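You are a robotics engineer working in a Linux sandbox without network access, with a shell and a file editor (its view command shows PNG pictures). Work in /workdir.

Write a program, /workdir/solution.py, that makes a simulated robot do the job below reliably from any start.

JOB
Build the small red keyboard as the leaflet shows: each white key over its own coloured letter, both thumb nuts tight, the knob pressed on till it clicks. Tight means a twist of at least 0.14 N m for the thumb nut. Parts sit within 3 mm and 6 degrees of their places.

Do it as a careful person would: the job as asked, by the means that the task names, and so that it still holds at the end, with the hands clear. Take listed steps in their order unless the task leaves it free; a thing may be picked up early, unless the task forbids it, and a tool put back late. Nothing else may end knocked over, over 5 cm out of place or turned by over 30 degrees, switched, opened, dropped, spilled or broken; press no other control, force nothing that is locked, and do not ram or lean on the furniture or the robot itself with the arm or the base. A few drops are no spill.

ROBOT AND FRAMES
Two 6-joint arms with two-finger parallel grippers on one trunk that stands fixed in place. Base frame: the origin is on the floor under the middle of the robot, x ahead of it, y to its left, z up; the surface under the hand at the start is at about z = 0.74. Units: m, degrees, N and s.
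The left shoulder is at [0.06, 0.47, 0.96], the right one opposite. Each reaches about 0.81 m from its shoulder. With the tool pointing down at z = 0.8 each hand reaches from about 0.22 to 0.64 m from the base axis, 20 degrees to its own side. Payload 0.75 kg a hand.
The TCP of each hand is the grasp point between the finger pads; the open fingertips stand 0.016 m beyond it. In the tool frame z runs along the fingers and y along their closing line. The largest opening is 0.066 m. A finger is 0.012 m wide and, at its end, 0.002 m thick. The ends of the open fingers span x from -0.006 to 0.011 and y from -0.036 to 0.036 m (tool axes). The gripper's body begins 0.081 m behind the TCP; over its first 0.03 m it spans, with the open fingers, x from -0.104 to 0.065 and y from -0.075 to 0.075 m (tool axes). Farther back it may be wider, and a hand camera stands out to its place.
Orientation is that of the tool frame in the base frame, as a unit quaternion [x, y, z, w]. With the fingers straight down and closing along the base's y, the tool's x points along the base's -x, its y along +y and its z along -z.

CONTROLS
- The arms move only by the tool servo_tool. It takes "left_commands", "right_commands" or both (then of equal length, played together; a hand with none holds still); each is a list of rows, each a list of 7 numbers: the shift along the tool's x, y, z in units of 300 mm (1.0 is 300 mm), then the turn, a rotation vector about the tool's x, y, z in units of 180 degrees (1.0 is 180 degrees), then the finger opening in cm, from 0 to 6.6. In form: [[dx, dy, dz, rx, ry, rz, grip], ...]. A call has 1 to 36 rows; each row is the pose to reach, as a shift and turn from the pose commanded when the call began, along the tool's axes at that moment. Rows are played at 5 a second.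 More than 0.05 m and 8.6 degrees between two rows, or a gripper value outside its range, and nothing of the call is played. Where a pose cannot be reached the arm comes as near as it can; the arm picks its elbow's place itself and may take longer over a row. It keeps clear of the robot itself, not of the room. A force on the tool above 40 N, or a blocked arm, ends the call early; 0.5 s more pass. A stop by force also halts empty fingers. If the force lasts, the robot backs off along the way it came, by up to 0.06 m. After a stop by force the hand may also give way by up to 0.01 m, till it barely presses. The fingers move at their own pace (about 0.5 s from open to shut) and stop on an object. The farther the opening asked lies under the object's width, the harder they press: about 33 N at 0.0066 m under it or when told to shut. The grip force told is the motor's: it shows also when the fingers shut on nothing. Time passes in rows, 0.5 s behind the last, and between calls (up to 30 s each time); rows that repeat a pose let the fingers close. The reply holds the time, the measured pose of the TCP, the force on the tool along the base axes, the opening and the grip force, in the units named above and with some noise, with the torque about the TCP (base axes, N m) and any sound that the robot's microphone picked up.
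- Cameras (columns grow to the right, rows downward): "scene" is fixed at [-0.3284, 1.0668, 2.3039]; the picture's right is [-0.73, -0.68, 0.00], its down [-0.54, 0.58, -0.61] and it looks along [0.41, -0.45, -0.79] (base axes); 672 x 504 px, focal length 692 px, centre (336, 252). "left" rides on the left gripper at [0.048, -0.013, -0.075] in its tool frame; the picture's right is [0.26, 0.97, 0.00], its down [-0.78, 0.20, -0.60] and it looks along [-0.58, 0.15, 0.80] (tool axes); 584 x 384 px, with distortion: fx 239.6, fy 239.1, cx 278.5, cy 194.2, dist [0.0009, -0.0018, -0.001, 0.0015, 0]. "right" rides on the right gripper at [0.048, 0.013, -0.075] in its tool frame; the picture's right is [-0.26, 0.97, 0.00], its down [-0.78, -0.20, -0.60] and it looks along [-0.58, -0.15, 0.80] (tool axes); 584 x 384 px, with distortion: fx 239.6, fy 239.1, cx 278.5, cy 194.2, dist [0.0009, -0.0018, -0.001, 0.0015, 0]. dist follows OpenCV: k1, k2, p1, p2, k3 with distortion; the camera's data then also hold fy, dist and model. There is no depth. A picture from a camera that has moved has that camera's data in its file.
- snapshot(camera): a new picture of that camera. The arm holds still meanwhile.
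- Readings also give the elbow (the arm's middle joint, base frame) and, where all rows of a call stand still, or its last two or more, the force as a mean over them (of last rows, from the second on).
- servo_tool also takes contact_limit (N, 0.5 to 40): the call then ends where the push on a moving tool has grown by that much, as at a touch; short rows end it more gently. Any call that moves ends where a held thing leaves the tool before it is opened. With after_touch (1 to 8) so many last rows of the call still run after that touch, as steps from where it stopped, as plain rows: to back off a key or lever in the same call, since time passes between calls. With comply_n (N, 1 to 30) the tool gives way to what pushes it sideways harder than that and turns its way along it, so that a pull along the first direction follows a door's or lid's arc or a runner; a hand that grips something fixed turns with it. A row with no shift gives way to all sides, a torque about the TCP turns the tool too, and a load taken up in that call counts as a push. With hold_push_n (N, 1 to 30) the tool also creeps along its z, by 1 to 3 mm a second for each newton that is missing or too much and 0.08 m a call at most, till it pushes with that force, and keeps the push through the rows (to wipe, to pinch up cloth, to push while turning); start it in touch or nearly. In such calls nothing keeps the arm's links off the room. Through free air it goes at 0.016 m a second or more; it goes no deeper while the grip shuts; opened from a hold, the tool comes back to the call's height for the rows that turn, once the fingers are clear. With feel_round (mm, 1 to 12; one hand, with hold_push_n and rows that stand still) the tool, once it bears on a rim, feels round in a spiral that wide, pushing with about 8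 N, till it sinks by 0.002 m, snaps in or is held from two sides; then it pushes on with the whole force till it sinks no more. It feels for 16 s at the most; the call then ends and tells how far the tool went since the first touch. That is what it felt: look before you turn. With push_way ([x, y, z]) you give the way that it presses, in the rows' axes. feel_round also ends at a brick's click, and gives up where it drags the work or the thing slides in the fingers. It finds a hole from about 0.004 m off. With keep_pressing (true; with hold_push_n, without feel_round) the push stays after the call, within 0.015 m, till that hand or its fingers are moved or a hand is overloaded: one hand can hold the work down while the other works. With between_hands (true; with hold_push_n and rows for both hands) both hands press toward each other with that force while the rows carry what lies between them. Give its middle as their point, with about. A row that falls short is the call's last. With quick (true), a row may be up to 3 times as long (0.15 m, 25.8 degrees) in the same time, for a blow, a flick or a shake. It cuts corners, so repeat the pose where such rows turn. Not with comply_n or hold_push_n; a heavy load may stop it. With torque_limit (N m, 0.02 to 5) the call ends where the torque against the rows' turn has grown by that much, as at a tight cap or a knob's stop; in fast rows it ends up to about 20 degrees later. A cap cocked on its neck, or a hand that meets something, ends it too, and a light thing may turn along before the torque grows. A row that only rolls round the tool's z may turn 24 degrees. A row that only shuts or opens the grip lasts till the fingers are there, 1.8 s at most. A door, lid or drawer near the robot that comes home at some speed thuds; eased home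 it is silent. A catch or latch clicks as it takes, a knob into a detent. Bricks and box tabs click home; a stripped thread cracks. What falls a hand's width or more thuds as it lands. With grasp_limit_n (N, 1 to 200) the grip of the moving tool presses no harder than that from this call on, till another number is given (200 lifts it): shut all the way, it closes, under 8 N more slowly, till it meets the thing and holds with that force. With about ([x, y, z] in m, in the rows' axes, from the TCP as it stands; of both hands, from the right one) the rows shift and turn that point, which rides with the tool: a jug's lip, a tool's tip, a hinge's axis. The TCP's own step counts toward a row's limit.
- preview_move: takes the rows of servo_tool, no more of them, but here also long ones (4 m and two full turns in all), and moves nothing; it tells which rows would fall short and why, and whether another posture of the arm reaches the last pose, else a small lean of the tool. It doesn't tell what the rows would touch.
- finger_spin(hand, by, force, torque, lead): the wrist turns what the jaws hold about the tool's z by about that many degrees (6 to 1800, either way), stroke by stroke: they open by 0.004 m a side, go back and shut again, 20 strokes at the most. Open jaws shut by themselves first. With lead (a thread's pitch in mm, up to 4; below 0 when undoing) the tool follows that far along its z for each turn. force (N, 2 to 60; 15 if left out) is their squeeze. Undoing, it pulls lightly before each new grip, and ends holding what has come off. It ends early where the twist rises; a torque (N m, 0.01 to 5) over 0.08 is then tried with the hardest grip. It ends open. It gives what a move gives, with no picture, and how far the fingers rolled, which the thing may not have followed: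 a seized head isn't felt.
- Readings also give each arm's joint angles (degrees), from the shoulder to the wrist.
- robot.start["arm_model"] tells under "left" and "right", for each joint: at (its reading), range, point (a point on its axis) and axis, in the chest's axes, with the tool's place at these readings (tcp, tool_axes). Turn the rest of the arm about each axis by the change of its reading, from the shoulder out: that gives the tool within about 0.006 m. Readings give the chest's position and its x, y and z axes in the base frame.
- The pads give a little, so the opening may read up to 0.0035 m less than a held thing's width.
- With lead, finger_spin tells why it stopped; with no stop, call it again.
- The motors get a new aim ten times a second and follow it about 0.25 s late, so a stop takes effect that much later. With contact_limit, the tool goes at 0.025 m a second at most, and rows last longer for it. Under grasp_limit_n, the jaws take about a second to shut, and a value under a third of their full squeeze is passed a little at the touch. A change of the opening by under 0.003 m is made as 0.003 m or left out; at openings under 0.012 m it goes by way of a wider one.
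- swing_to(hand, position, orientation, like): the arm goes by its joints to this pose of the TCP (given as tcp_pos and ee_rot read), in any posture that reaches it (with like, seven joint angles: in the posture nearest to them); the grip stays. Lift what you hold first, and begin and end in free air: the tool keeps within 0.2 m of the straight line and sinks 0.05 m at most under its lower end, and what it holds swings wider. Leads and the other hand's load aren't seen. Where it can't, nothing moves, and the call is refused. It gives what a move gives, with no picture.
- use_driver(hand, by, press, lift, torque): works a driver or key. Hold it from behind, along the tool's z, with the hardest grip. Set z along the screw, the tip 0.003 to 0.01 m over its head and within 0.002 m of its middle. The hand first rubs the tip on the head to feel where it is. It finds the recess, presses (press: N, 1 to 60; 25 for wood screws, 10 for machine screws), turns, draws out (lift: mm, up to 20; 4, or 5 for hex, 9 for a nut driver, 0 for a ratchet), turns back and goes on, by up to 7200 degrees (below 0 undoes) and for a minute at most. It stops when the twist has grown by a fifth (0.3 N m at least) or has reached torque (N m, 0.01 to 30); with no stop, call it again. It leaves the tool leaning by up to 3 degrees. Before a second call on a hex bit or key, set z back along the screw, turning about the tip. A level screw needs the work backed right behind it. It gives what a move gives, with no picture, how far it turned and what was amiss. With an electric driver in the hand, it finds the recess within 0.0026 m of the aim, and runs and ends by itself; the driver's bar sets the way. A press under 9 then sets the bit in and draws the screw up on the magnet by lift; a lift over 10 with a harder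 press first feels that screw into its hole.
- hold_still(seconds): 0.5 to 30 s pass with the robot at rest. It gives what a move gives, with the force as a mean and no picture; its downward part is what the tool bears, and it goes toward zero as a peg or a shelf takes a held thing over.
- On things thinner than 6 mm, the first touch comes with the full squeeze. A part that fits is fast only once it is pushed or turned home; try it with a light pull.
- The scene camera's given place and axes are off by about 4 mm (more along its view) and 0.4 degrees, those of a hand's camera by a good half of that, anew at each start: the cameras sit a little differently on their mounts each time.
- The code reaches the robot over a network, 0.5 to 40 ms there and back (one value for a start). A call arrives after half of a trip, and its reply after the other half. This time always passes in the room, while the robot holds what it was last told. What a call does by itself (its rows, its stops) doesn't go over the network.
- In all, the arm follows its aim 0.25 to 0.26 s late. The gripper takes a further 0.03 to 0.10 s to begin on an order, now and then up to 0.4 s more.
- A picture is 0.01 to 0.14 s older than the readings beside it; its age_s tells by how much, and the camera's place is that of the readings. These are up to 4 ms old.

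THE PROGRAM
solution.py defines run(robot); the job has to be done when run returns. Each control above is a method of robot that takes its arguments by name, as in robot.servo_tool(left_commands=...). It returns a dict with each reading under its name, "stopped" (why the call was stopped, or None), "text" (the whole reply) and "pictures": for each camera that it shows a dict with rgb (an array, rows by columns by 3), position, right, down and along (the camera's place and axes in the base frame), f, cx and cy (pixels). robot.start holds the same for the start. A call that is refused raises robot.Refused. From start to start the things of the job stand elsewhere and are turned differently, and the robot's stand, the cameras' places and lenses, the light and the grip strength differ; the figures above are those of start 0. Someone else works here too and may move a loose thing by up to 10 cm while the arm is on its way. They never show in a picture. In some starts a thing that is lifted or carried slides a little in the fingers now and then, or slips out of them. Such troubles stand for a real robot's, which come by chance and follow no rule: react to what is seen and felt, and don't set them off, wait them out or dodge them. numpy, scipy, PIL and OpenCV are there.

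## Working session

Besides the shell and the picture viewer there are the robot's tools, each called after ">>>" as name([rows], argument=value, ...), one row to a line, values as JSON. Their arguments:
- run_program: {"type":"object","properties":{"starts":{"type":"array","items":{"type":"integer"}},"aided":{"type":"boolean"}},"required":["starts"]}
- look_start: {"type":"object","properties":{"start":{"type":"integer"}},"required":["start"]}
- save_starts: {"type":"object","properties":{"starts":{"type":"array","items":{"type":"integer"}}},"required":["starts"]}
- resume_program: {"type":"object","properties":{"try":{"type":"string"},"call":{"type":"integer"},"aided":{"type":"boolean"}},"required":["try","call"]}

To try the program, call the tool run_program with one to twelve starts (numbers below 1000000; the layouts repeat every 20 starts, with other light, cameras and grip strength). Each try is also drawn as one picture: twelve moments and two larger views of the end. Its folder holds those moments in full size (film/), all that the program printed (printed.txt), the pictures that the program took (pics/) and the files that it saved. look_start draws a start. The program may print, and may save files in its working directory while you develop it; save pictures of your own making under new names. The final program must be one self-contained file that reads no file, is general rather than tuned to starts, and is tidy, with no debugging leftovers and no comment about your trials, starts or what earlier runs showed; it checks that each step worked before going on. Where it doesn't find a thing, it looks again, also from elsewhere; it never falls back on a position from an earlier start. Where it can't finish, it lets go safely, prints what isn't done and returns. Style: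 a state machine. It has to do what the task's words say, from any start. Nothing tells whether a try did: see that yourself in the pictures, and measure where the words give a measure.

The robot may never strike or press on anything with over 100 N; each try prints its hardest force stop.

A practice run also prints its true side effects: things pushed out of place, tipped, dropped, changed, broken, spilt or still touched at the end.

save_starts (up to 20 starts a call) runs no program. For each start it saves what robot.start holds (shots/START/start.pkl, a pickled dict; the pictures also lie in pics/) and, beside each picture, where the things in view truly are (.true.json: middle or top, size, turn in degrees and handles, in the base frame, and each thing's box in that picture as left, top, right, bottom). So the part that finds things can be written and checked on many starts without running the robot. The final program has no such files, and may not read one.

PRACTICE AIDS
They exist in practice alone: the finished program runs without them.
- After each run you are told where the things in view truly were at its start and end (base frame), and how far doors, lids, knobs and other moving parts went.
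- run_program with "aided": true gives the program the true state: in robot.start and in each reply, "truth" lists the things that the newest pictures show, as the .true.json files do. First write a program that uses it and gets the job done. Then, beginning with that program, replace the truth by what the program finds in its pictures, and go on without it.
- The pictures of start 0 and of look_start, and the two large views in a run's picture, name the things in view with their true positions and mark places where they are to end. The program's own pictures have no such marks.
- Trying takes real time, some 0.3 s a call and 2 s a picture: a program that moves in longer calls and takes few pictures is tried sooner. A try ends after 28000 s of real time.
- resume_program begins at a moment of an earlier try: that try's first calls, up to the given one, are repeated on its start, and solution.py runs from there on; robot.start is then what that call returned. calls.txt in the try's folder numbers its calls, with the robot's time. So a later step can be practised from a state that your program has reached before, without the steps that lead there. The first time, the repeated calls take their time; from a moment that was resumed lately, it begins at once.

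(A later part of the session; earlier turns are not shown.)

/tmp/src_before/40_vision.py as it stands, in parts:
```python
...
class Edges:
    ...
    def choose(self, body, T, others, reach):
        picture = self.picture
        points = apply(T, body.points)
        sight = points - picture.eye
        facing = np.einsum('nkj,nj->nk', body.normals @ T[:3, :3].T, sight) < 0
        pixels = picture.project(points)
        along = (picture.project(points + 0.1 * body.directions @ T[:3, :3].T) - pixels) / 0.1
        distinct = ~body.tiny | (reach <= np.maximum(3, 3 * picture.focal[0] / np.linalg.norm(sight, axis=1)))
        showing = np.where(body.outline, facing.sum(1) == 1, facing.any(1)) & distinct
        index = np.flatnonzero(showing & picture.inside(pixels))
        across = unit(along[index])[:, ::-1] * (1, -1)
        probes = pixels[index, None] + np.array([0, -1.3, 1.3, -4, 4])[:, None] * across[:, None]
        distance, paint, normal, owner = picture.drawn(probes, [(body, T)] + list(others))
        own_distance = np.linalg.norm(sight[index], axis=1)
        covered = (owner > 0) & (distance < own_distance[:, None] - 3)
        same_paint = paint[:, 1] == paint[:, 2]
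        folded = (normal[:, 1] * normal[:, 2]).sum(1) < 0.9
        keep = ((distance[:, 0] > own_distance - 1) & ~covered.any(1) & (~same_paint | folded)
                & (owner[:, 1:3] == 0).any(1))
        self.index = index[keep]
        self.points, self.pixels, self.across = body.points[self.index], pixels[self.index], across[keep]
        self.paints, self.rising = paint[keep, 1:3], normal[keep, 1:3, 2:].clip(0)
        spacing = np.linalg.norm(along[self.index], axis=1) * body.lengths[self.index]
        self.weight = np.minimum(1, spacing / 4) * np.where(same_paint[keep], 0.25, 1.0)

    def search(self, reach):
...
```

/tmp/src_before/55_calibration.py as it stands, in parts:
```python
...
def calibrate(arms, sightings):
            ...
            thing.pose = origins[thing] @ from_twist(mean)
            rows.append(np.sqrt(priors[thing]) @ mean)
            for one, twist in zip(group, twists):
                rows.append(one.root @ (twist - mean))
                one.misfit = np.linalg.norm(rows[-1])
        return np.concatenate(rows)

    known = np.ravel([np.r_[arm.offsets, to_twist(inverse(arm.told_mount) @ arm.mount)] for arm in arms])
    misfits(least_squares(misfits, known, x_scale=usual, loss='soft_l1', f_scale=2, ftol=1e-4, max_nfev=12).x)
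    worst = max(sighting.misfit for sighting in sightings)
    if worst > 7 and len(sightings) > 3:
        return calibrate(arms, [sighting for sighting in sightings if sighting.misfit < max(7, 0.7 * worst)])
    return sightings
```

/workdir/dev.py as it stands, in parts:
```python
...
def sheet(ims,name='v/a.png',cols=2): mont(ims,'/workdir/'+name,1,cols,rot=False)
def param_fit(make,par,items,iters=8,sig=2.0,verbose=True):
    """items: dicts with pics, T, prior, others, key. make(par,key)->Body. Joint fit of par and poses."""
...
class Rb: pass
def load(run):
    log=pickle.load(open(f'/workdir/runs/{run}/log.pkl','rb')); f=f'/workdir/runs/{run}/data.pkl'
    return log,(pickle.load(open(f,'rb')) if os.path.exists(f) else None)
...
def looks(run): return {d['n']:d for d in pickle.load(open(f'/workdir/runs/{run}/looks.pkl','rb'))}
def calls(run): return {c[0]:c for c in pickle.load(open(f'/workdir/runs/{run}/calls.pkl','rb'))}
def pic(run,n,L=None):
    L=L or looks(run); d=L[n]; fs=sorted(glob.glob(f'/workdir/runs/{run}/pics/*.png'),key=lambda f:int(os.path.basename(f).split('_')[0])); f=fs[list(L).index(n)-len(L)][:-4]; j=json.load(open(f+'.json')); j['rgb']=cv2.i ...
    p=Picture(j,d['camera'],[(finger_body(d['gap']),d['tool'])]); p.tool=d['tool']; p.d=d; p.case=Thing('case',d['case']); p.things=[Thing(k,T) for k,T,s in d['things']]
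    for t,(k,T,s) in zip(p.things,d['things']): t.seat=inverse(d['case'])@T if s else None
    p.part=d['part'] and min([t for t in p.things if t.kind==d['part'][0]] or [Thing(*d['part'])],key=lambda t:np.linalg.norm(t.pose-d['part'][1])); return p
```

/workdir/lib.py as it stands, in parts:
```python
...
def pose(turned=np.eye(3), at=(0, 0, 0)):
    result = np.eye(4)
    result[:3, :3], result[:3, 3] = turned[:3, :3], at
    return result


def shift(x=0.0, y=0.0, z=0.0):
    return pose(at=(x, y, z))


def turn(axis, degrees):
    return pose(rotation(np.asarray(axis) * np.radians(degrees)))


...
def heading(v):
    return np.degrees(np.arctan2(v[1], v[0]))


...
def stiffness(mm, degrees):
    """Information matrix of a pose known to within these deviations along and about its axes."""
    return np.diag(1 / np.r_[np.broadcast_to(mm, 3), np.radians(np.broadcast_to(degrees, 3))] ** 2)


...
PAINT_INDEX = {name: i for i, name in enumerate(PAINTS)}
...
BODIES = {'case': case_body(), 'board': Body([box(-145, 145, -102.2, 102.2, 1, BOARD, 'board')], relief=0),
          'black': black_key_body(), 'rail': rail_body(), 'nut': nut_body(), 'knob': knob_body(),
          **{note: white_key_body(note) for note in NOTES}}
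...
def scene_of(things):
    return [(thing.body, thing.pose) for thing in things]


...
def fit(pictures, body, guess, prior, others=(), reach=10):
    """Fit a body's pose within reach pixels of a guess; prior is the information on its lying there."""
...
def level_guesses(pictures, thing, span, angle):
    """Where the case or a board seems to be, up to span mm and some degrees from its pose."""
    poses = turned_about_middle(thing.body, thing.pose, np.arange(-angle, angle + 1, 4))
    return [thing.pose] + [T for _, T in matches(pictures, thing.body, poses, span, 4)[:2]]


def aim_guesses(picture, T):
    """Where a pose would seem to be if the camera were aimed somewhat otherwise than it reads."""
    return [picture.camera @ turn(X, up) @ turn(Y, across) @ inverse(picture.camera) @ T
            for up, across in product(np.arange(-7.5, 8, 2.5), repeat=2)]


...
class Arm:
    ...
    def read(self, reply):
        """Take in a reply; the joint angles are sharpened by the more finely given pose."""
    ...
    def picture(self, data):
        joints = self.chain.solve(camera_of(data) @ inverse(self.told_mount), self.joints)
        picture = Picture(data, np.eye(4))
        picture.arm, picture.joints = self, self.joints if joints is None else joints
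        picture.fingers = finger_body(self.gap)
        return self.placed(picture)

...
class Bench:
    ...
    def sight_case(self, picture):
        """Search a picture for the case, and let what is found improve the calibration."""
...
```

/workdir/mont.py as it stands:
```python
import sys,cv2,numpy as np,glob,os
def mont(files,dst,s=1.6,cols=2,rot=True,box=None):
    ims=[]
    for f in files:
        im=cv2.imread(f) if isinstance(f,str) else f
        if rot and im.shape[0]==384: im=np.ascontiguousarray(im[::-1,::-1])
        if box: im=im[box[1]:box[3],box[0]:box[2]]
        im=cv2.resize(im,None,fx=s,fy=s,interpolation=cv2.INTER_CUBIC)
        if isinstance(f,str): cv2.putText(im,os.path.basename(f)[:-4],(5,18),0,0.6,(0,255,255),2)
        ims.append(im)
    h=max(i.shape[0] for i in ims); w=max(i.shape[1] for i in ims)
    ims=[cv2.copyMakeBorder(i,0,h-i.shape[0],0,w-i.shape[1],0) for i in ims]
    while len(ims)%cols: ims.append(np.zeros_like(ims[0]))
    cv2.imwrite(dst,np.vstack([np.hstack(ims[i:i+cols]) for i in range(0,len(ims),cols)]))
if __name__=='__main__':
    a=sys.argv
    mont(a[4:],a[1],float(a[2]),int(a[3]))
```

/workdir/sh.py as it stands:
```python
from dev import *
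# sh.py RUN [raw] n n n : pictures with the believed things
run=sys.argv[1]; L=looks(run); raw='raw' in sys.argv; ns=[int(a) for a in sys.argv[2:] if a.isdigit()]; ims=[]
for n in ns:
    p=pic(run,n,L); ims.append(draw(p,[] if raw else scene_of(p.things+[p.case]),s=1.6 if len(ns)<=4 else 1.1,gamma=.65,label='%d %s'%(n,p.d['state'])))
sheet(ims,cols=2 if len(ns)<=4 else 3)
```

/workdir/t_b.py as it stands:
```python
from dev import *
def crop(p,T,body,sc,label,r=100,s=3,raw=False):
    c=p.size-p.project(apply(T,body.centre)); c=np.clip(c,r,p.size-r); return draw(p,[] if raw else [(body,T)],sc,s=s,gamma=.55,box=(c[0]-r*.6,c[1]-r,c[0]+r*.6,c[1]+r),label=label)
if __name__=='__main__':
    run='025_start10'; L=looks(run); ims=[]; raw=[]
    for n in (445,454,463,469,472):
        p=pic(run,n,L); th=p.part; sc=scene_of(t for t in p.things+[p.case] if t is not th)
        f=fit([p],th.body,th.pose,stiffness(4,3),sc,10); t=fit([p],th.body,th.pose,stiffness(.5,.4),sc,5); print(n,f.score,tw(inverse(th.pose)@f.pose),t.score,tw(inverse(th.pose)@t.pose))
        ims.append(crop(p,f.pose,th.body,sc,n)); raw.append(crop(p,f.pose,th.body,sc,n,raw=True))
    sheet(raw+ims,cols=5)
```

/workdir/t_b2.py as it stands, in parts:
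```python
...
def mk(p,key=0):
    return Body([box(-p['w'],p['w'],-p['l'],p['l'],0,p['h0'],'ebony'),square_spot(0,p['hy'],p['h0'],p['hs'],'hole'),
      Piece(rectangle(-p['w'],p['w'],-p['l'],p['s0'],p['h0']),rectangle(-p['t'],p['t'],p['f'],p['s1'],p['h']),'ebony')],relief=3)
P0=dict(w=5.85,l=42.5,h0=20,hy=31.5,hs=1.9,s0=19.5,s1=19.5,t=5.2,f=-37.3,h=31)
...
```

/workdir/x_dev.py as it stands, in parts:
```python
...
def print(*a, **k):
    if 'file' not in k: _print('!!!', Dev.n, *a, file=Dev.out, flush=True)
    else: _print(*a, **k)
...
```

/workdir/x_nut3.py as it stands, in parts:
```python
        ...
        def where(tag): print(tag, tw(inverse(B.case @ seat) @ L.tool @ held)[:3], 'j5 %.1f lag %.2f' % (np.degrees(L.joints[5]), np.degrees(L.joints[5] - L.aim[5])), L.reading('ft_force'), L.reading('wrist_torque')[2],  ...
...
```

View /workdir/v/a.png

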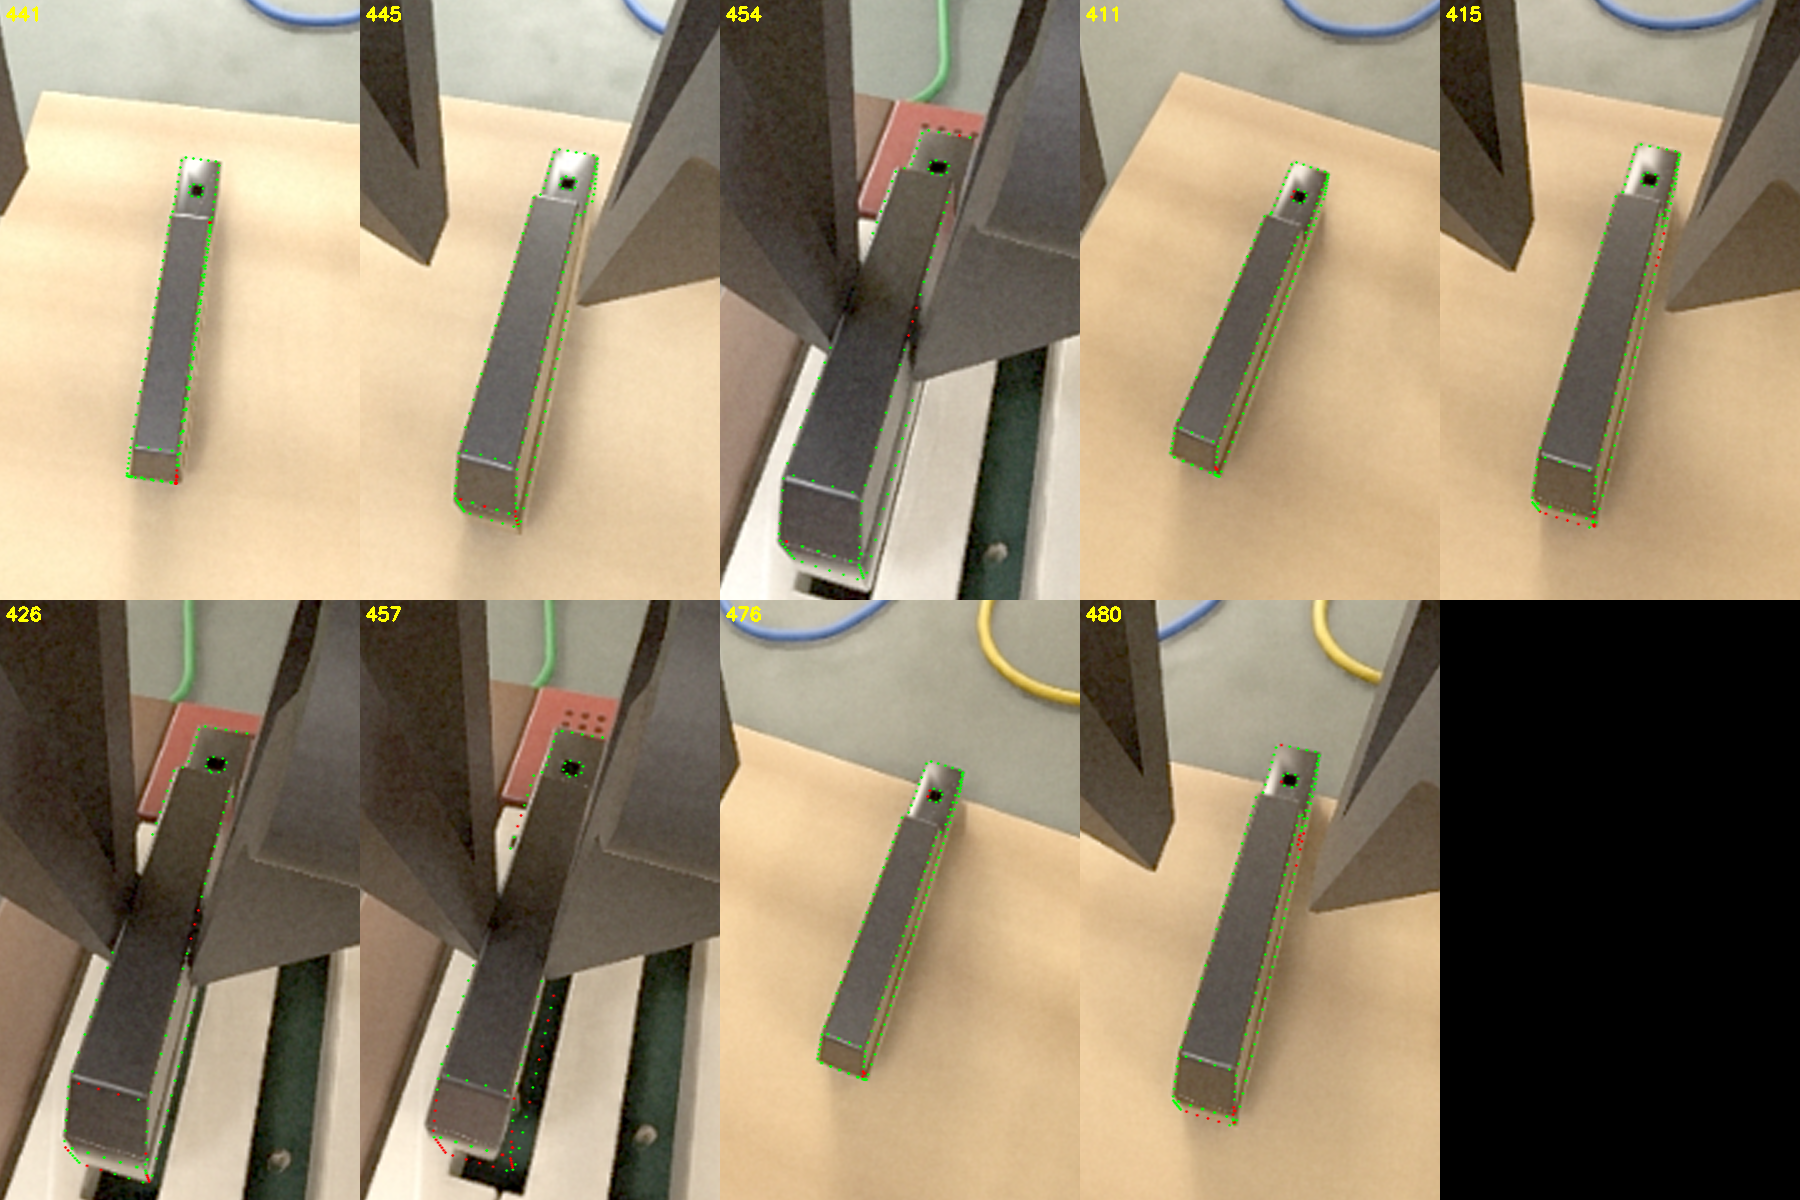

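```bash
cd /workdir; export OMP_NUM_THREADS=1 OPENBLAS_NUM_THREADS=1; python -c "
from dev import *
C=calls('025_start10')
for n in (454,463,469):
    c=C[n]; print(n,c[2],len(c)); 
    for t in c[4].get('truth',[]): print('   ',t)
" | cut -c1-330 | head -60; cat runs/025_start10/calls.txt | sed -n '440,446p' | cut -c1-200; ls shots | head -30; ls shots/10
```

```text
454 snapshot 5
    {'name': 'small keyboard case', 'centre': [0.412, 0.28, 0.77], 'size': [0.24, 0.195, 0.06], 'yaw': -90.0, 'tilt': 0, 'foot_top_z': [0.74, 0.799]}
    {'name': 'piano key', 'centre': [0.392, 0.362, 0.766], 'size': [0.022, 0.135, 0.02], 'yaw': -90.0, 'tilt': 0, 'foot_top_z': [0.756, 0.776]}
    {'name': 'piano key', 'centre': [0.393, 0.339, 0.766], 'size': [0.022, 0.135, 0.02], 'yaw': -90.0, 'tilt': 0, 'foot_top_z': [0.756, 0.776]}
    {'name': 'piano key', 'centre': [0.393, 0.316, 0.766], 'size': [0.022, 0.135, 0.02], 'yaw': -90.0, 'tilt': 0, 'foot_top_z': [0.756, 0.776]}
    {'name': 'piano key', 'centre': [0.393, 0.292, 0.766], 'size': [0.022, 0.135, 0.02], 'yaw': -90.0, 'tilt': 0, 'foot_top_z': [0.756, 0.776]}
    {'name': 'piano key', 'centre': [0.393, 0.268, 0.766], 'size': [0.022, 0.135, 0.02], 'yaw': -90.0, 'tilt': 0, 'foot_top_z': [0.756, 0.776]}
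    {'name': 'piano key', 'centre': [0.393, 0.245, 0.766], 'size': [0.022, 0.135, 0.02], 'yaw': -90.0, 'tilt': 0, 'foot_top_z': [0.756, 0.776]}
    {'name': 'piano key', 'centre': [0.392, 0.221, 0.766], 'size': [0.022, 0.135, 0.02], 'yaw': -90.0, 'tilt': 0, 'foot_top_z': [0.756, 0.776]}
    {'name': 'wide piano key', 'centre': [0.392, 0.198, 0.766], 'size': [0.022, 0.135, 0.02], 'yaw': -90.0, 'tilt': 0, 'foot_top_z': [0.756, 0.776]}
    {'name': 'piano key', 'centre': [0.417, 0.352, 0.808], 'size': [0.012, 0.085, 0.032], 'yaw': -90.0, 'tilt': 2, 'foot_top_z': [0.791, 0.824]}
    {'name': 'piano key', 'centre': [0.419, 0.58, 0.762], 'size': [0.012, 0.085, 0.032], 'yaw': -82.0, 'tilt': 0, 'foot_top_z': [0.746, 0.777]}
    {'name': 'piano key', 'centre': [0.43, 0.499, 0.762], 'size': [0.012, 0.085, 0.032], 'yaw': -82.0, 'tilt': 0, 'foot_top_z': [0.746, 0.777]}
    {'name': 'piano key', 'centre': [0.317, -0.097, 0.762], 'size': [0.012, 0.085, 0.032], 'yaw': 29.0, 'tilt': 0, 'foot_top_z': [0.746, 0.777]}
    {'name': 'piano key', 'centre': [0.429, -0.105, 0.762], 'size': [0.012, 0.085, 0.032], 'yaw': -92.0, 'tilt': 0, 'foot_top_z': [0.746, 0.777]}
    {'name': 'key rail', 'centre': [0.309, 0.564, 0.753], 'size': [0.238, 0.022, 0.014], 'yaw': -82.0, 'tilt': 0, 'foot_top_z': [0.746, 0.76]}
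    {'name': 'thumb nut', 'centre': [0.304, 0.054, 0.752], 'size': [0.022, 0.022, 0.013], 'yaw': -98.0, 'tilt': 0, 'foot_top_z': [0.746, 0.759]}
463 snapshot 5
    {'name': 'small keyboard case', 'centre': [0.412, 0.28, 0.77], 'size': [0.24, 0.195, 0.06], 'yaw': -90.0, 'tilt': 0, 'foot_top_z': [0.74, 0.799]}
    {'name': 'piano key', 'centre': [0.392, 0.362, 0.766], 'size': [0.022, 0.135, 0.02], 'yaw': -90.0, 'tilt': 0, 'foot_top_z': [0.756, 0.776]}
    {'name': 'piano key', 'centre': [0.393, 0.338, 0.766], 'size': [0.022, 0.135, 0.02], 'yaw': -90.0, 'tilt': 0, 'foot_top_z': [0.756, 0.776]}
    {'name': 'piano key', 'centre': [0.393, 0.316, 0.766], 'size': [0.022, 0.135, 0.02], 'yaw': -90.0, 'tilt': 0, 'foot_top_z': [0.756, 0.776]}
    {'name': 'piano key', 'centre': [0.393, 0.292, 0.766], 'size': [0.022, 0.135, 0.02], 'yaw': -90.0, 'tilt': 0, 'foot_top_z': [0.756, 0.776]}
    {'name': 'piano key', 'centre': [0.393, 0.268, 0.766], 'size': [0.022, 0.135, 0.02], 'yaw': -90.0, 'tilt': 0, 'foot_top_z': [0.756, 0.776]}
    {'name': 'piano key', 'centre': [0.393, 0.245, 0.766], 'size': [0.022, 0.135, 0.02], 'yaw': -90.0, 'tilt': 0, 'foot_top_z': [0.756, 0.776]}
    {'name': 'piano key', 'centre': [0.392, 0.221, 0.766], 'size': [0.022, 0.135, 0.02], 'yaw': -90.0, 'tilt': 0, 'foot_top_z': [0.756, 0.776]}
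    {'name': 'wide piano key', 'centre': [0.392, 0.198, 0.766], 'size': [0.022, 0.135, 0.02], 'yaw': -90.0, 'tilt': 0, 'foot_top_z': [0.756, 0.776]}
    {'name': 'piano key', 'centre': [0.418, 0.353, 0.774], 'size': [0.012, 0.085, 0.032], 'yaw': -90.0, 'tilt': 3, 'foot_top_z': [0.757, 0.791]}
    {'name': 'piano key', 'centre': [0.419, 0.58, 0.762], 'size': [0.012, 0.085, 0.032], 'yaw': -82.0, 'tilt': 0, 'foot_top_z': [0.746, 0.777]}
    {'name': 'piano key', 'centre': [0.43, 0.499, 0.762], 'size': [0.012, 0.085, 0.032], 'yaw': -82.0, 'tilt': 0, 'foot_top_z': [0.746, 0.777]}
    {'name': 'piano key', 'centre': [0.317, -0.097, 0.762], 'size': [0.012, 0.085, 0.032], 'yaw': 29.0, 'tilt': 0, 'foot_top_z': [0.746, 0.777]}
    {'name': 'piano key', 'centre': [0.429, -0.105, 0.762], 'size': [0.012, 0.085, 0.032], 'yaw': -92.0, 'tilt': 0, 'foot_top_z': [0.746, 0.777]}
    {'name': 'key rail', 'centre': [0.309, 0.564, 0.753], 'size': [0.238, 0.022, 0.014], 'yaw': -82.0, 'tilt': 0, 'foot_top_z': [0.746, 0.76]}
    {'name': 'thumb nut', 'centre': [0.304, 0.054, 0.752], 'size': [0.022, 0.022, 0.013], 'yaw': -98.0, 'tilt': 0, 'foot_top_z': [0.746, 0.759]}
469 snapshot 5
    {'name': 'small keyboard case', 'centre': [0.412, 0.28, 0.77], 'size': [0.24, 0.195, 0.06], 'yaw': -90.0, 'tilt': 0, 'foot_top_z': [0.74, 0.799]}
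    {'name': 'piano key', 'centre': [0.392, 0.362, 0.766], 'size': [0.022, 0.135, 0.02], 'yaw': -90.0, 'tilt': 0, 'foot_top_z': [0.756, 0.776]}
    {'name': 'piano key', 'centre': [0.393, 0.338, 0.766], 'size': [0.022, 0.135, 0.02], 'yaw': -90.0, 'tilt': 0, 'foot_top_z': [0.756, 0.776]}
    {'name': 'piano key', 'centre': [0.393, 0.316, 0.766], 'size': [0.022, 0.135, 0.02], 'yaw': -90.0, 'tilt': 0, 'foot_top_z': [0.756, 0.776]}
    {'name': 'piano key', 'centre': [0.393, 0.292, 0.766], 'size': [0.022, 0.135, 0.02], 'yaw': -90.0, 'tilt': 0, 'foot_top_z': [0.756, 0.776]}
    {'name': 'piano key', 'centre': [0.393, 0.268, 0.766], 'size': [0.022, 0.135, 0.02], 'yaw': -90.0, 'tilt': 0, 'foot_top_z': [0.756, 0.776]}
    {'name': 'piano key', 'centre': [0.393, 0.245, 0.766], 'size': [0.022, 0.135, 0.02], 'yaw': -90.0, 'tilt': 0, 'foot_top_z': [0.756, 0.776]}
    {'name': 'piano key', 'centre': [0.392, 0.221, 0.766], 'size': [0.022, 0.135, 0.02], 'yaw': -90.0, 'tilt': 0, 'foot_top_z': [0.756, 0.776]}
    {'name': 'wide piano key', 'centre': [0.392, 0.198, 0.766], 'size': [0.022, 0.135, 0.02], 'yaw': -90.0, 'tilt': 0, 'foot_top_z': [0.756, 0.776]}
    {'name': 'piano key', 'centre': [0.418, 0.353, 0.772], 'size': [0.012, 0.085, 0.032], 'yaw': -90.0, 'tilt': 0, 'foot_top_z': [0.756, 0.787]}
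    {'name': 'piano key', 'centre': [0.419, 0.58, 0.762], 'size': [0.012, 0.085, 0.032], 'yaw': -82.0, 'tilt': 0, 'foot_top_z': [0.746, 0.777]}
    {'name': 'piano key', 'centre': [0.43, 0.499, 0.762], 'size': [0.012, 0.085, 0.032], 'yaw': -82.0, 'tilt': 0, 'foot_top_z': [0.746, 0.777]}
    {'name': 'piano key', 'centre': [0.317, -0.097, 0.762], 'size': [0.012, 0.085, 0.032], 'yaw': 29.0, 'tilt': 0, 'foot_top_z': [0.746, 0.777]}
    {'name': 'piano key', 'centre': [0.429, -0.105, 0.762], 'size': [0.012, 0.085, 0.032], 'yaw': -92.0, 'tilt': 0, 'foot_top_z': [0.746, 0.777]}
    {'name': 'key rail', 'centre': [0.309, 0.564, 0.753], 'size': [0.238, 0.022, 0.014], 'yaw': -82.0, 'tilt': 0, 'foot_top_z': [0.746, 0.76]}
    {'name': 'thumb nut', 'centre': [0.304, 0.054, 0.752], 'size': [0.022, 0.022, 0.013], 'yaw': -98.0, 'tilt': 0, 'foot_top_z': [0.746, 0.759]}
440 741.7 s hold_still
441 741.7 s snapshot
442 744.3 s servo_tool
443 745.6 s servo_tool
444 746.6 s hold_still
445 746.6 s snapshot
446 749.0 s servo_tool
0
1
10
11
12
13
14
15
16
17
18
19
2
20
28
3
32
4
48
5
6
7
8
9
pics
start.pkl
```

```bash
cd /workdir; export OMP_NUM_THREADS=1 OPENBLAS_NUM_THREADS=1; python -c "
from dev import *
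L=looks('025_start10'); print([(n,d['side']) for n,d in L.items() if n<95])
"; python sh.py 025_start10 $(python -c "
from dev import *
L=looks('025_start10'); print(*[n for n,d in L.items() if n<95 and d['side']=='right'])")
```

```text
[(4, 'left'), (7, 'left'), (10, 'left'), (13, 'left'), (16, 'left'), (20, 'left'), (23, 'left'), (27, 'left'), (31, 'left'), (35, 'right'), (38, 'right'), (42, 'right'), (45, 'right'), (50, 'left'), (53, 'left'), (56, 'left'), (59, 'left'), (62, 'left'), (66, 'left'), (69, 'left'), (73, 'left'), (77, 'left'), (81, 'right'), (85, 'right'), (89, 'right'), (92, 'right')]
```

View /workdir/v/a.png

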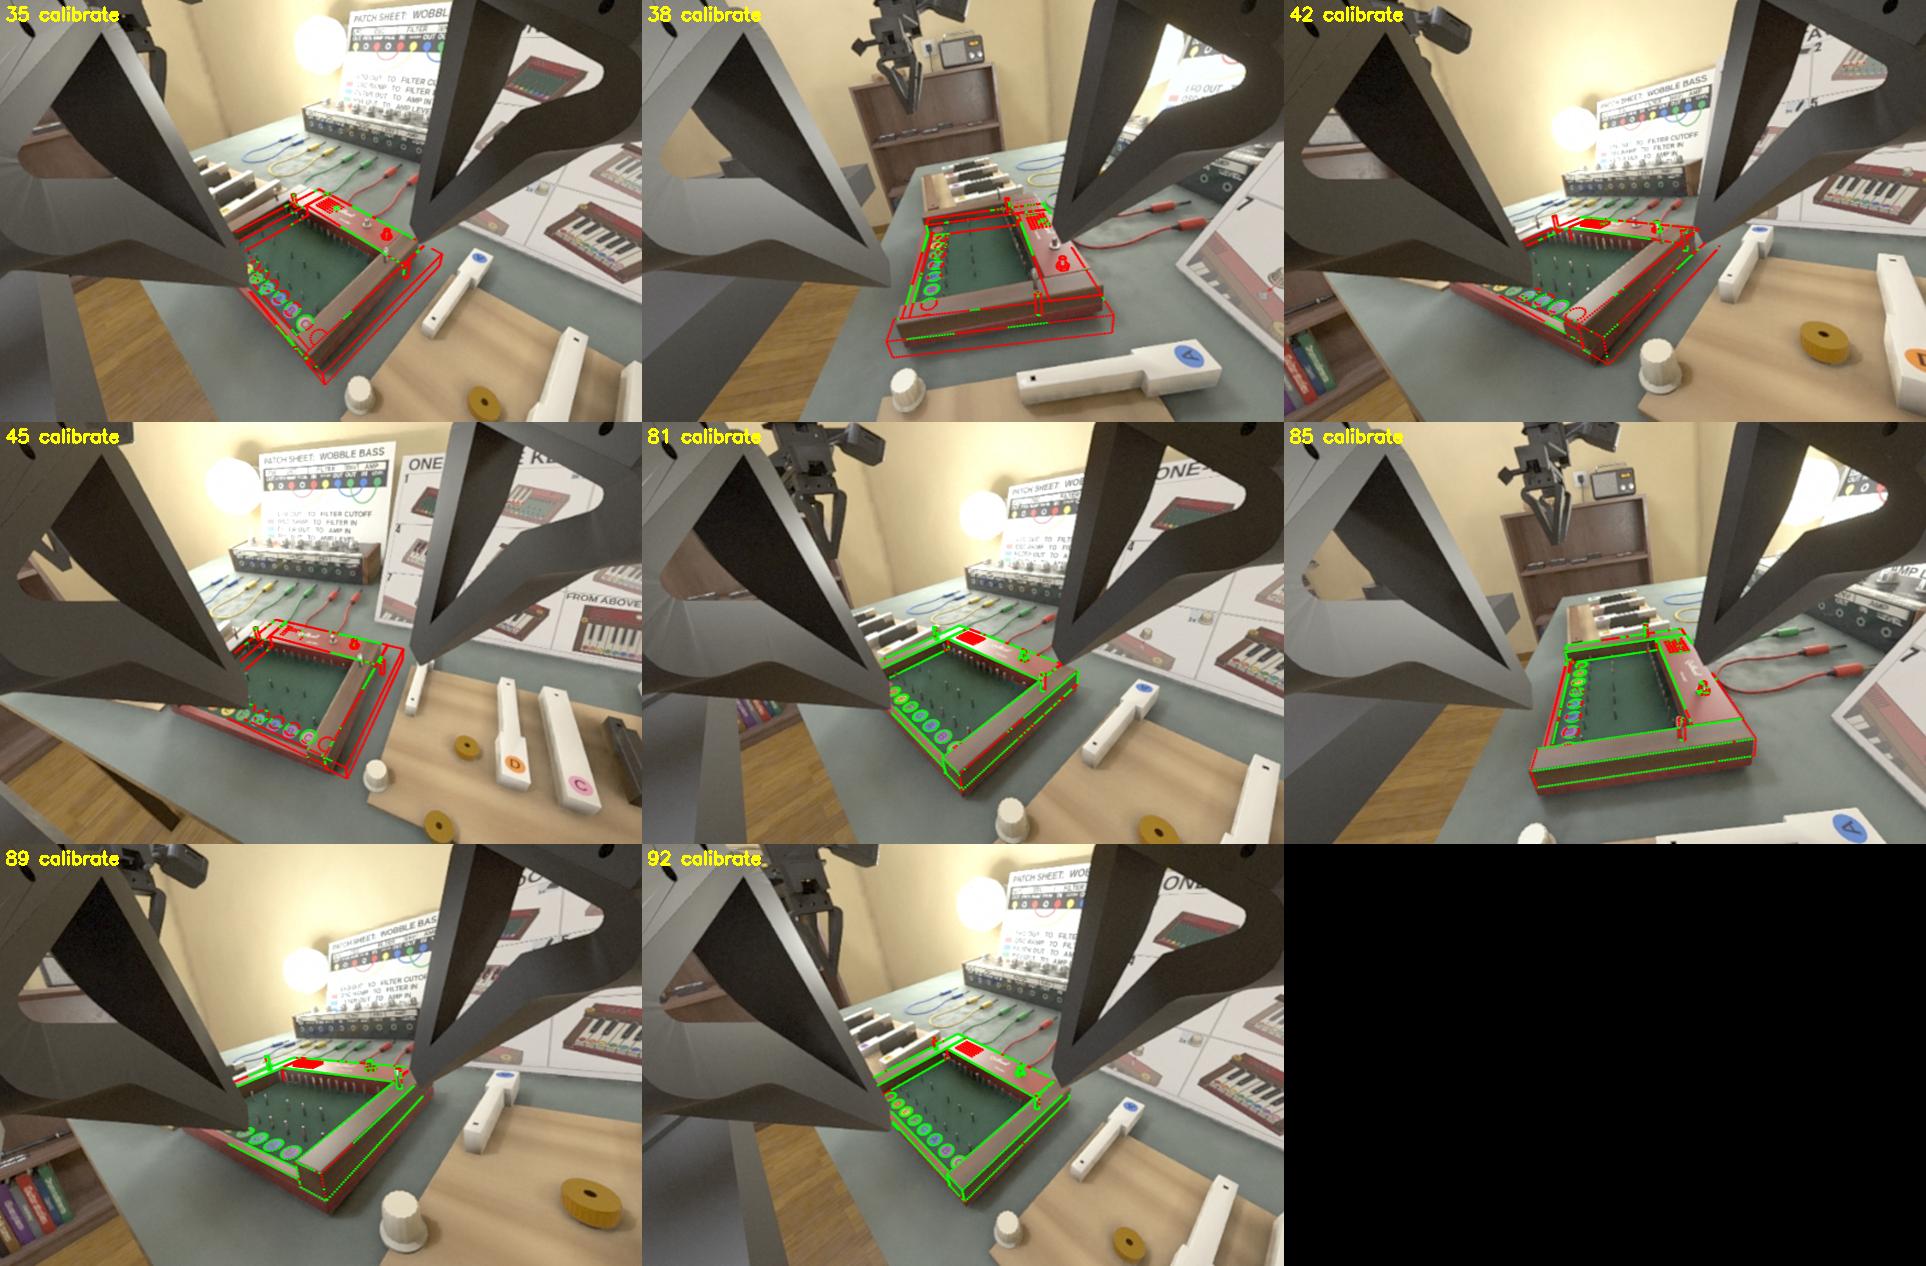

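```bash
cd /workdir; export OMP_NUM_THREADS=1 OPENBLAS_NUM_THREADS=1; cat > t_rc2.py <<'E'
from dev import *
for run,ns in (('025_start10',(35,38,42,45,81,85,89,92)),('025_start11',None)):
    L=looks(run); ns=ns or [n for n,d in L.items() if d['side']=='right' and d['state']=='calibrate']
    for n in ns:
        p=pic(run,n,L); out=[]
        for gs in ([p.case.pose],level_guesses([p],p.case,60,8),aim_guesses(p,p.case.pose)):
            fits=[fit([p],BODIES['case'],T,stiffness(15,3),(),12) for T in gs]; b=max(fits,key=lambda f:f.score*min(f.extent,100)); b=fit([p],BODIES['case'],b.pose,stiffness(8,2))
            out.append('%.2f/%d (others %.2f)'%(b.score,b.extent,np.median([f.score for f in fits])))
        print(run,n,out)
E
python t_rc2.py
```

```text
025_start10 35 ['0.45/309 (others 0.45)', '0.76/285 (others 0.61)', '0.76/285 (others 0.33)']
025_start10 38 ['0.40/376 (others 0.40)', '0.74/349 (others 0.43)', '0.74/349 (others 0.33)']
025_start10 42 ['0.37/285 (others 0.37)', '0.37/285 (others 0.37)', '0.62/273 (others 0.36)']
025_start10 45 ['0.47/266 (others 0.47)', '0.76/241 (others 0.61)', '0.76/241 (others 0.33)']
025_start10 81 ['0.72/303 (others 0.72)', '0.72/303 (others 0.72)', '0.72/303 (others 0.37)']
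025_start10 85 ['0.72/374 (others 0.72)', '0.72/374 (others 0.72)', '0.72/374 (others 0.36)']
025_start10 89 ['0.62/272 (others 0.62)', '0.62/272 (others 0.62)', '0.62/272 (others 0.39)']
025_start10 92 ['0.76/297 (others 0.76)', '0.76/297 (others 0.76)', '0.76/297 (others 0.37)']
025_start11 35 ['0.76/313 (others 0.48)', '0.76/313 (others 0.62)', '0.76/314 (others 0.39)']
025_start11 38 ['0.76/366 (others 0.76)', '0.76/366 (others 0.76)', '0.76/366 (others 0.39)']
025_start11 42 ['0.65/285 (others 0.65)', '0.65/285 (others 0.65)', '0.65/285 (others 0.41)']
025_start11 45 ['0.77/271 (others 0.77)', '0.77/271 (others 0.77)', '0.77/271 (others 0.39)']
```

```bash
cd /workdir; export OMP_NUM_THREADS=1 OPENBLAS_NUM_THREADS=1; cat >> dev.py <<'E'
def raw_pic(run,n,L):
    fs=sorted(glob.glob(f'/workdir/runs/{run}/pics/*.png'),key=lambda f:int(os.path.basename(f).split('_')[0])); f=fs[list(L).index(n)-len(L)][:-4]; j=json.load(open(f+'.json')); j['rgb']=cv2.imread(f+'.png')[...,::-1]; return j
def fake_bench(start):
    r=Rb(); r.start=pickle.load(open(f'/workdir/shots/{start}/start.pkl','rb')); return Bench(r),r
E
cat > t_rc3.py <<'E'
from dev import *
import lib
run='025_start10'; L=looks(run); C=calls(run); B,r=fake_bench(10)
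B.sight_case(B.left.picture(r.start['pictures']['left']))
_ls=lib.least_squares
def ls(*a,**k):
    s=_ls(*a,**k); print('      nfev',s.nfev,'status',s.status,'cost %.1f'%s.cost); return s
lib.least_squares=ls
for n,d in L.items():
    if n>45: break
    arm=getattr(B,d['side']); arm.read(C[n-1][4]); t=time.time(); B.sight_case(arm.picture(raw_pic(run,n,L)))
    print(n,d['side'],len(B.sightings),np.array([s.misfit for s in B.sightings]).round(1),np.degrees(arm.offsets),'%.1f'%(time.time()-t))
E
python t_rc3.py
```

```text
      nfev 6 status 2 cost 3.8
4 left 2 [1.2 1.3] [ 0.    0.12 -0.13  5.39 -1.72  1.73] 0.5
      nfev 6 status 2 cost 4.4
7 left 3 [1.3 1.2 0.5] [-0.   -0.01 -0.05  5.49 -1.67  1.57] 0.4
      nfev 4 status 2 cost 6.0
10 left 4 [1.3 1.3 1.4 1.2] [-0.    0.03 -0.12  5.43 -1.64  1.58] 0.4
      nfev 5 status 2 cost 8.1
13 left 5 [1.3 1.5 1.3 1.5 0.9] [-0.   -0.42  0.27  5.43 -1.45  1.68] 0.5
      nfev 6 status 2 cost 10.2
16 left 6 [1.6 1.4 1.5 1.6 1.4 1.3] [ 0.01 -0.44  0.5   5.38 -1.73  1.86] 0.4
      nfev 6 status 2 cost 13.6
20 left 7 [1.3 1.7 1.7 1.7 1.3 1.7 1.8] [-0.01 -0.6   0.66  5.38 -1.74  1.86] 0.4
      nfev 4 status 2 cost 17.6
23 left 8 [1.4 2.  1.7 2.1 1.  2.  2.  2.4] [-0.   -0.53  0.55  5.38 -1.63  1.75] 0.4
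      nfev 3 status 2 cost 19.5
27 left 9 [1.4 1.9 1.7 1.9 0.9 2.  2.2 2.4 1.8] [-0.01 -0.52  0.52  5.37 -1.61  1.77] 0.3
      nfev 3 status 2 cost 20.5
31 left 10 [1.4 1.9 1.8 1.8 0.9 2.1 2.4 2.4 1.7 1.3] [-0.01 -0.49  0.48  5.36 -1.59  1.78] 0.4
      nfev 12 status 0 cost 49.4
      nfev 4 status 2 cost 20.5
35 right 10 [1.4 1.9 1.8 1.8 0.9 2.1 2.4 2.4 1.7 1.3] [ 0.  0.  0. -0. -0. -0.] 1.4
      nfev 12 status 0 cost 21.6
38 right 11 [1.4 1.8 1.8 1.7 0.9 2.  2.4 2.5 1.7 1.3 0.8] [-0.72 -0.02  0.07 -0.35  1.41  2.24] 1.5
42 right 11 [1.4 1.8 1.8 1.7 0.9 2.  2.4 2.5 1.7 1.3 0.8] [-0.72 -0.02  0.07 -0.35  1.41  2.24] 7.7
      nfev 6 status 2 cost 22.5
45 right 12 [1.4 1.9 1.7 1.7 0.9 2.1 2.4 2.5 1.7 1.3 0.5 0.9] [-0.42 -0.12  0.31 -0.6   1.22  2.53] 0.7
```

```bash
cd /workdir; export OMP_NUM_THREADS=1 OPENBLAS_NUM_THREADS=1; sed -i 's/ftol=1e-4, max_nfev=12/ftol=1e-4, max_nfev=50/' src/55_calibration.py
python - <<'E'
import re
p='/workdir/src/40_vision.py'; s=open(p).read()
s=s.replace("""        self.weight = np.minimum(1, spacing / 4) * np.where(same_paint[keep], 0.25, 1.0)
""","""        mirrored = (self.paints == PAINT_INDEX['sheen']).any(1) & (self.paints != PAINT_INDEX['ebony']).all(1)
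        self.weight = np.minimum(1, spacing / 4) * np.where(same_paint[keep] | mirrored, 0.25, 1.0)
""")
open(p,'w').write(s)
E
cat > t_b3.py <<'E'
from t_b2 import *
near=[]
for run in ('025_start10','025_start11'):
    L=looks(run); G={}
    for n,d in L.items():
        if d['state'] in('inspect','pick') and n<446:
            p=pic(run,n,L)
            for i,th in enumerate(p.things):
                if th.kind=='black' and th.pose[2,3]<750 and np.linalg.norm(th.middle-p.eye)<200:
                    T=shift(*th.pose[:2,3],746)@turn(Z,heading(th.pose[:3,0])); o=scene_of(t for t in p.things+[p.case] if t is not th)
                    f=fit([p],th.body,T,stiffness([3,3,.3],[.2,.2,2]),o,10)
                    if f.extent>40 and f.score>.5: near.append(dict(pics=[p],T=f.pose,prior=stiffness([2,2,.4],[.3,.3,2]),others=o,key=0,n=n))
print([it['n'] for it in near])
for t in (5.2,4.6): 
    its=[dict(it) for it in near]; q=param_fit(mk,{**P0,'t':t},its,iters=10)
sheet([crop(it['pics'][0],it['T'],mk(q),it['others'],it['n'],r=100,s=2.5) for it in its[:18]],cols=6)
E
python t_b3.py
```

```text
[146, 146, 150, 179, 183, 210, 214, 214, 238, 242, 292, 354, 354, 358, 358, 386, 390, 441, 441, 445, 445, 100, 100, 100, 104, 104, 164, 168, 201, 254, 285, 318, 318, 322, 351, 411, 415, 415]
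w=5.70(0.02) l=42.40(0.06) h0=19.89(0.12) hy=31.78(0.09) hs=1.90(0.05) s0=18.87(0.24) s1=18.94(0.11) t=5.15(0.01) f=-36.75(0.07) h=31.03(0.09)
scores [0.78 0.78 0.79 0.76 0.79 0.79 0.75 0.74 0.7  0.77 0.79 0.8  0.79 0.76 0.75 0.78 0.66 0.8  0.82 0.81 0.81 0.8  0.79 0.84 0.75 0.7  0.76 0.76 0.77 0.84 0.77 0.7  0.84
 0.77 0.7  0.82 0.79 0.81]
w=5.69(0.02) l=42.41(0.06) h0=19.88(0.12) hy=31.79(0.09) hs=1.90(0.05) s0=18.89(0.25) s1=18.94(0.11) t=5.15(0.01) f=-36.76(0.07) h=31.04(0.09)
scores [0.78 0.78 0.78 0.75 0.79 0.79 0.75 0.74 0.7  0.76 0.79 0.8  0.79 0.76 0.75 0.78 0.66 0.81 0.82 0.82 0.81 0.78 0.79 0.84 0.75 0.7  0.76 0.76 0.77 0.84 0.77 0.71 0.84
 0.77 0.7  0.82 0.79 0.81]
```

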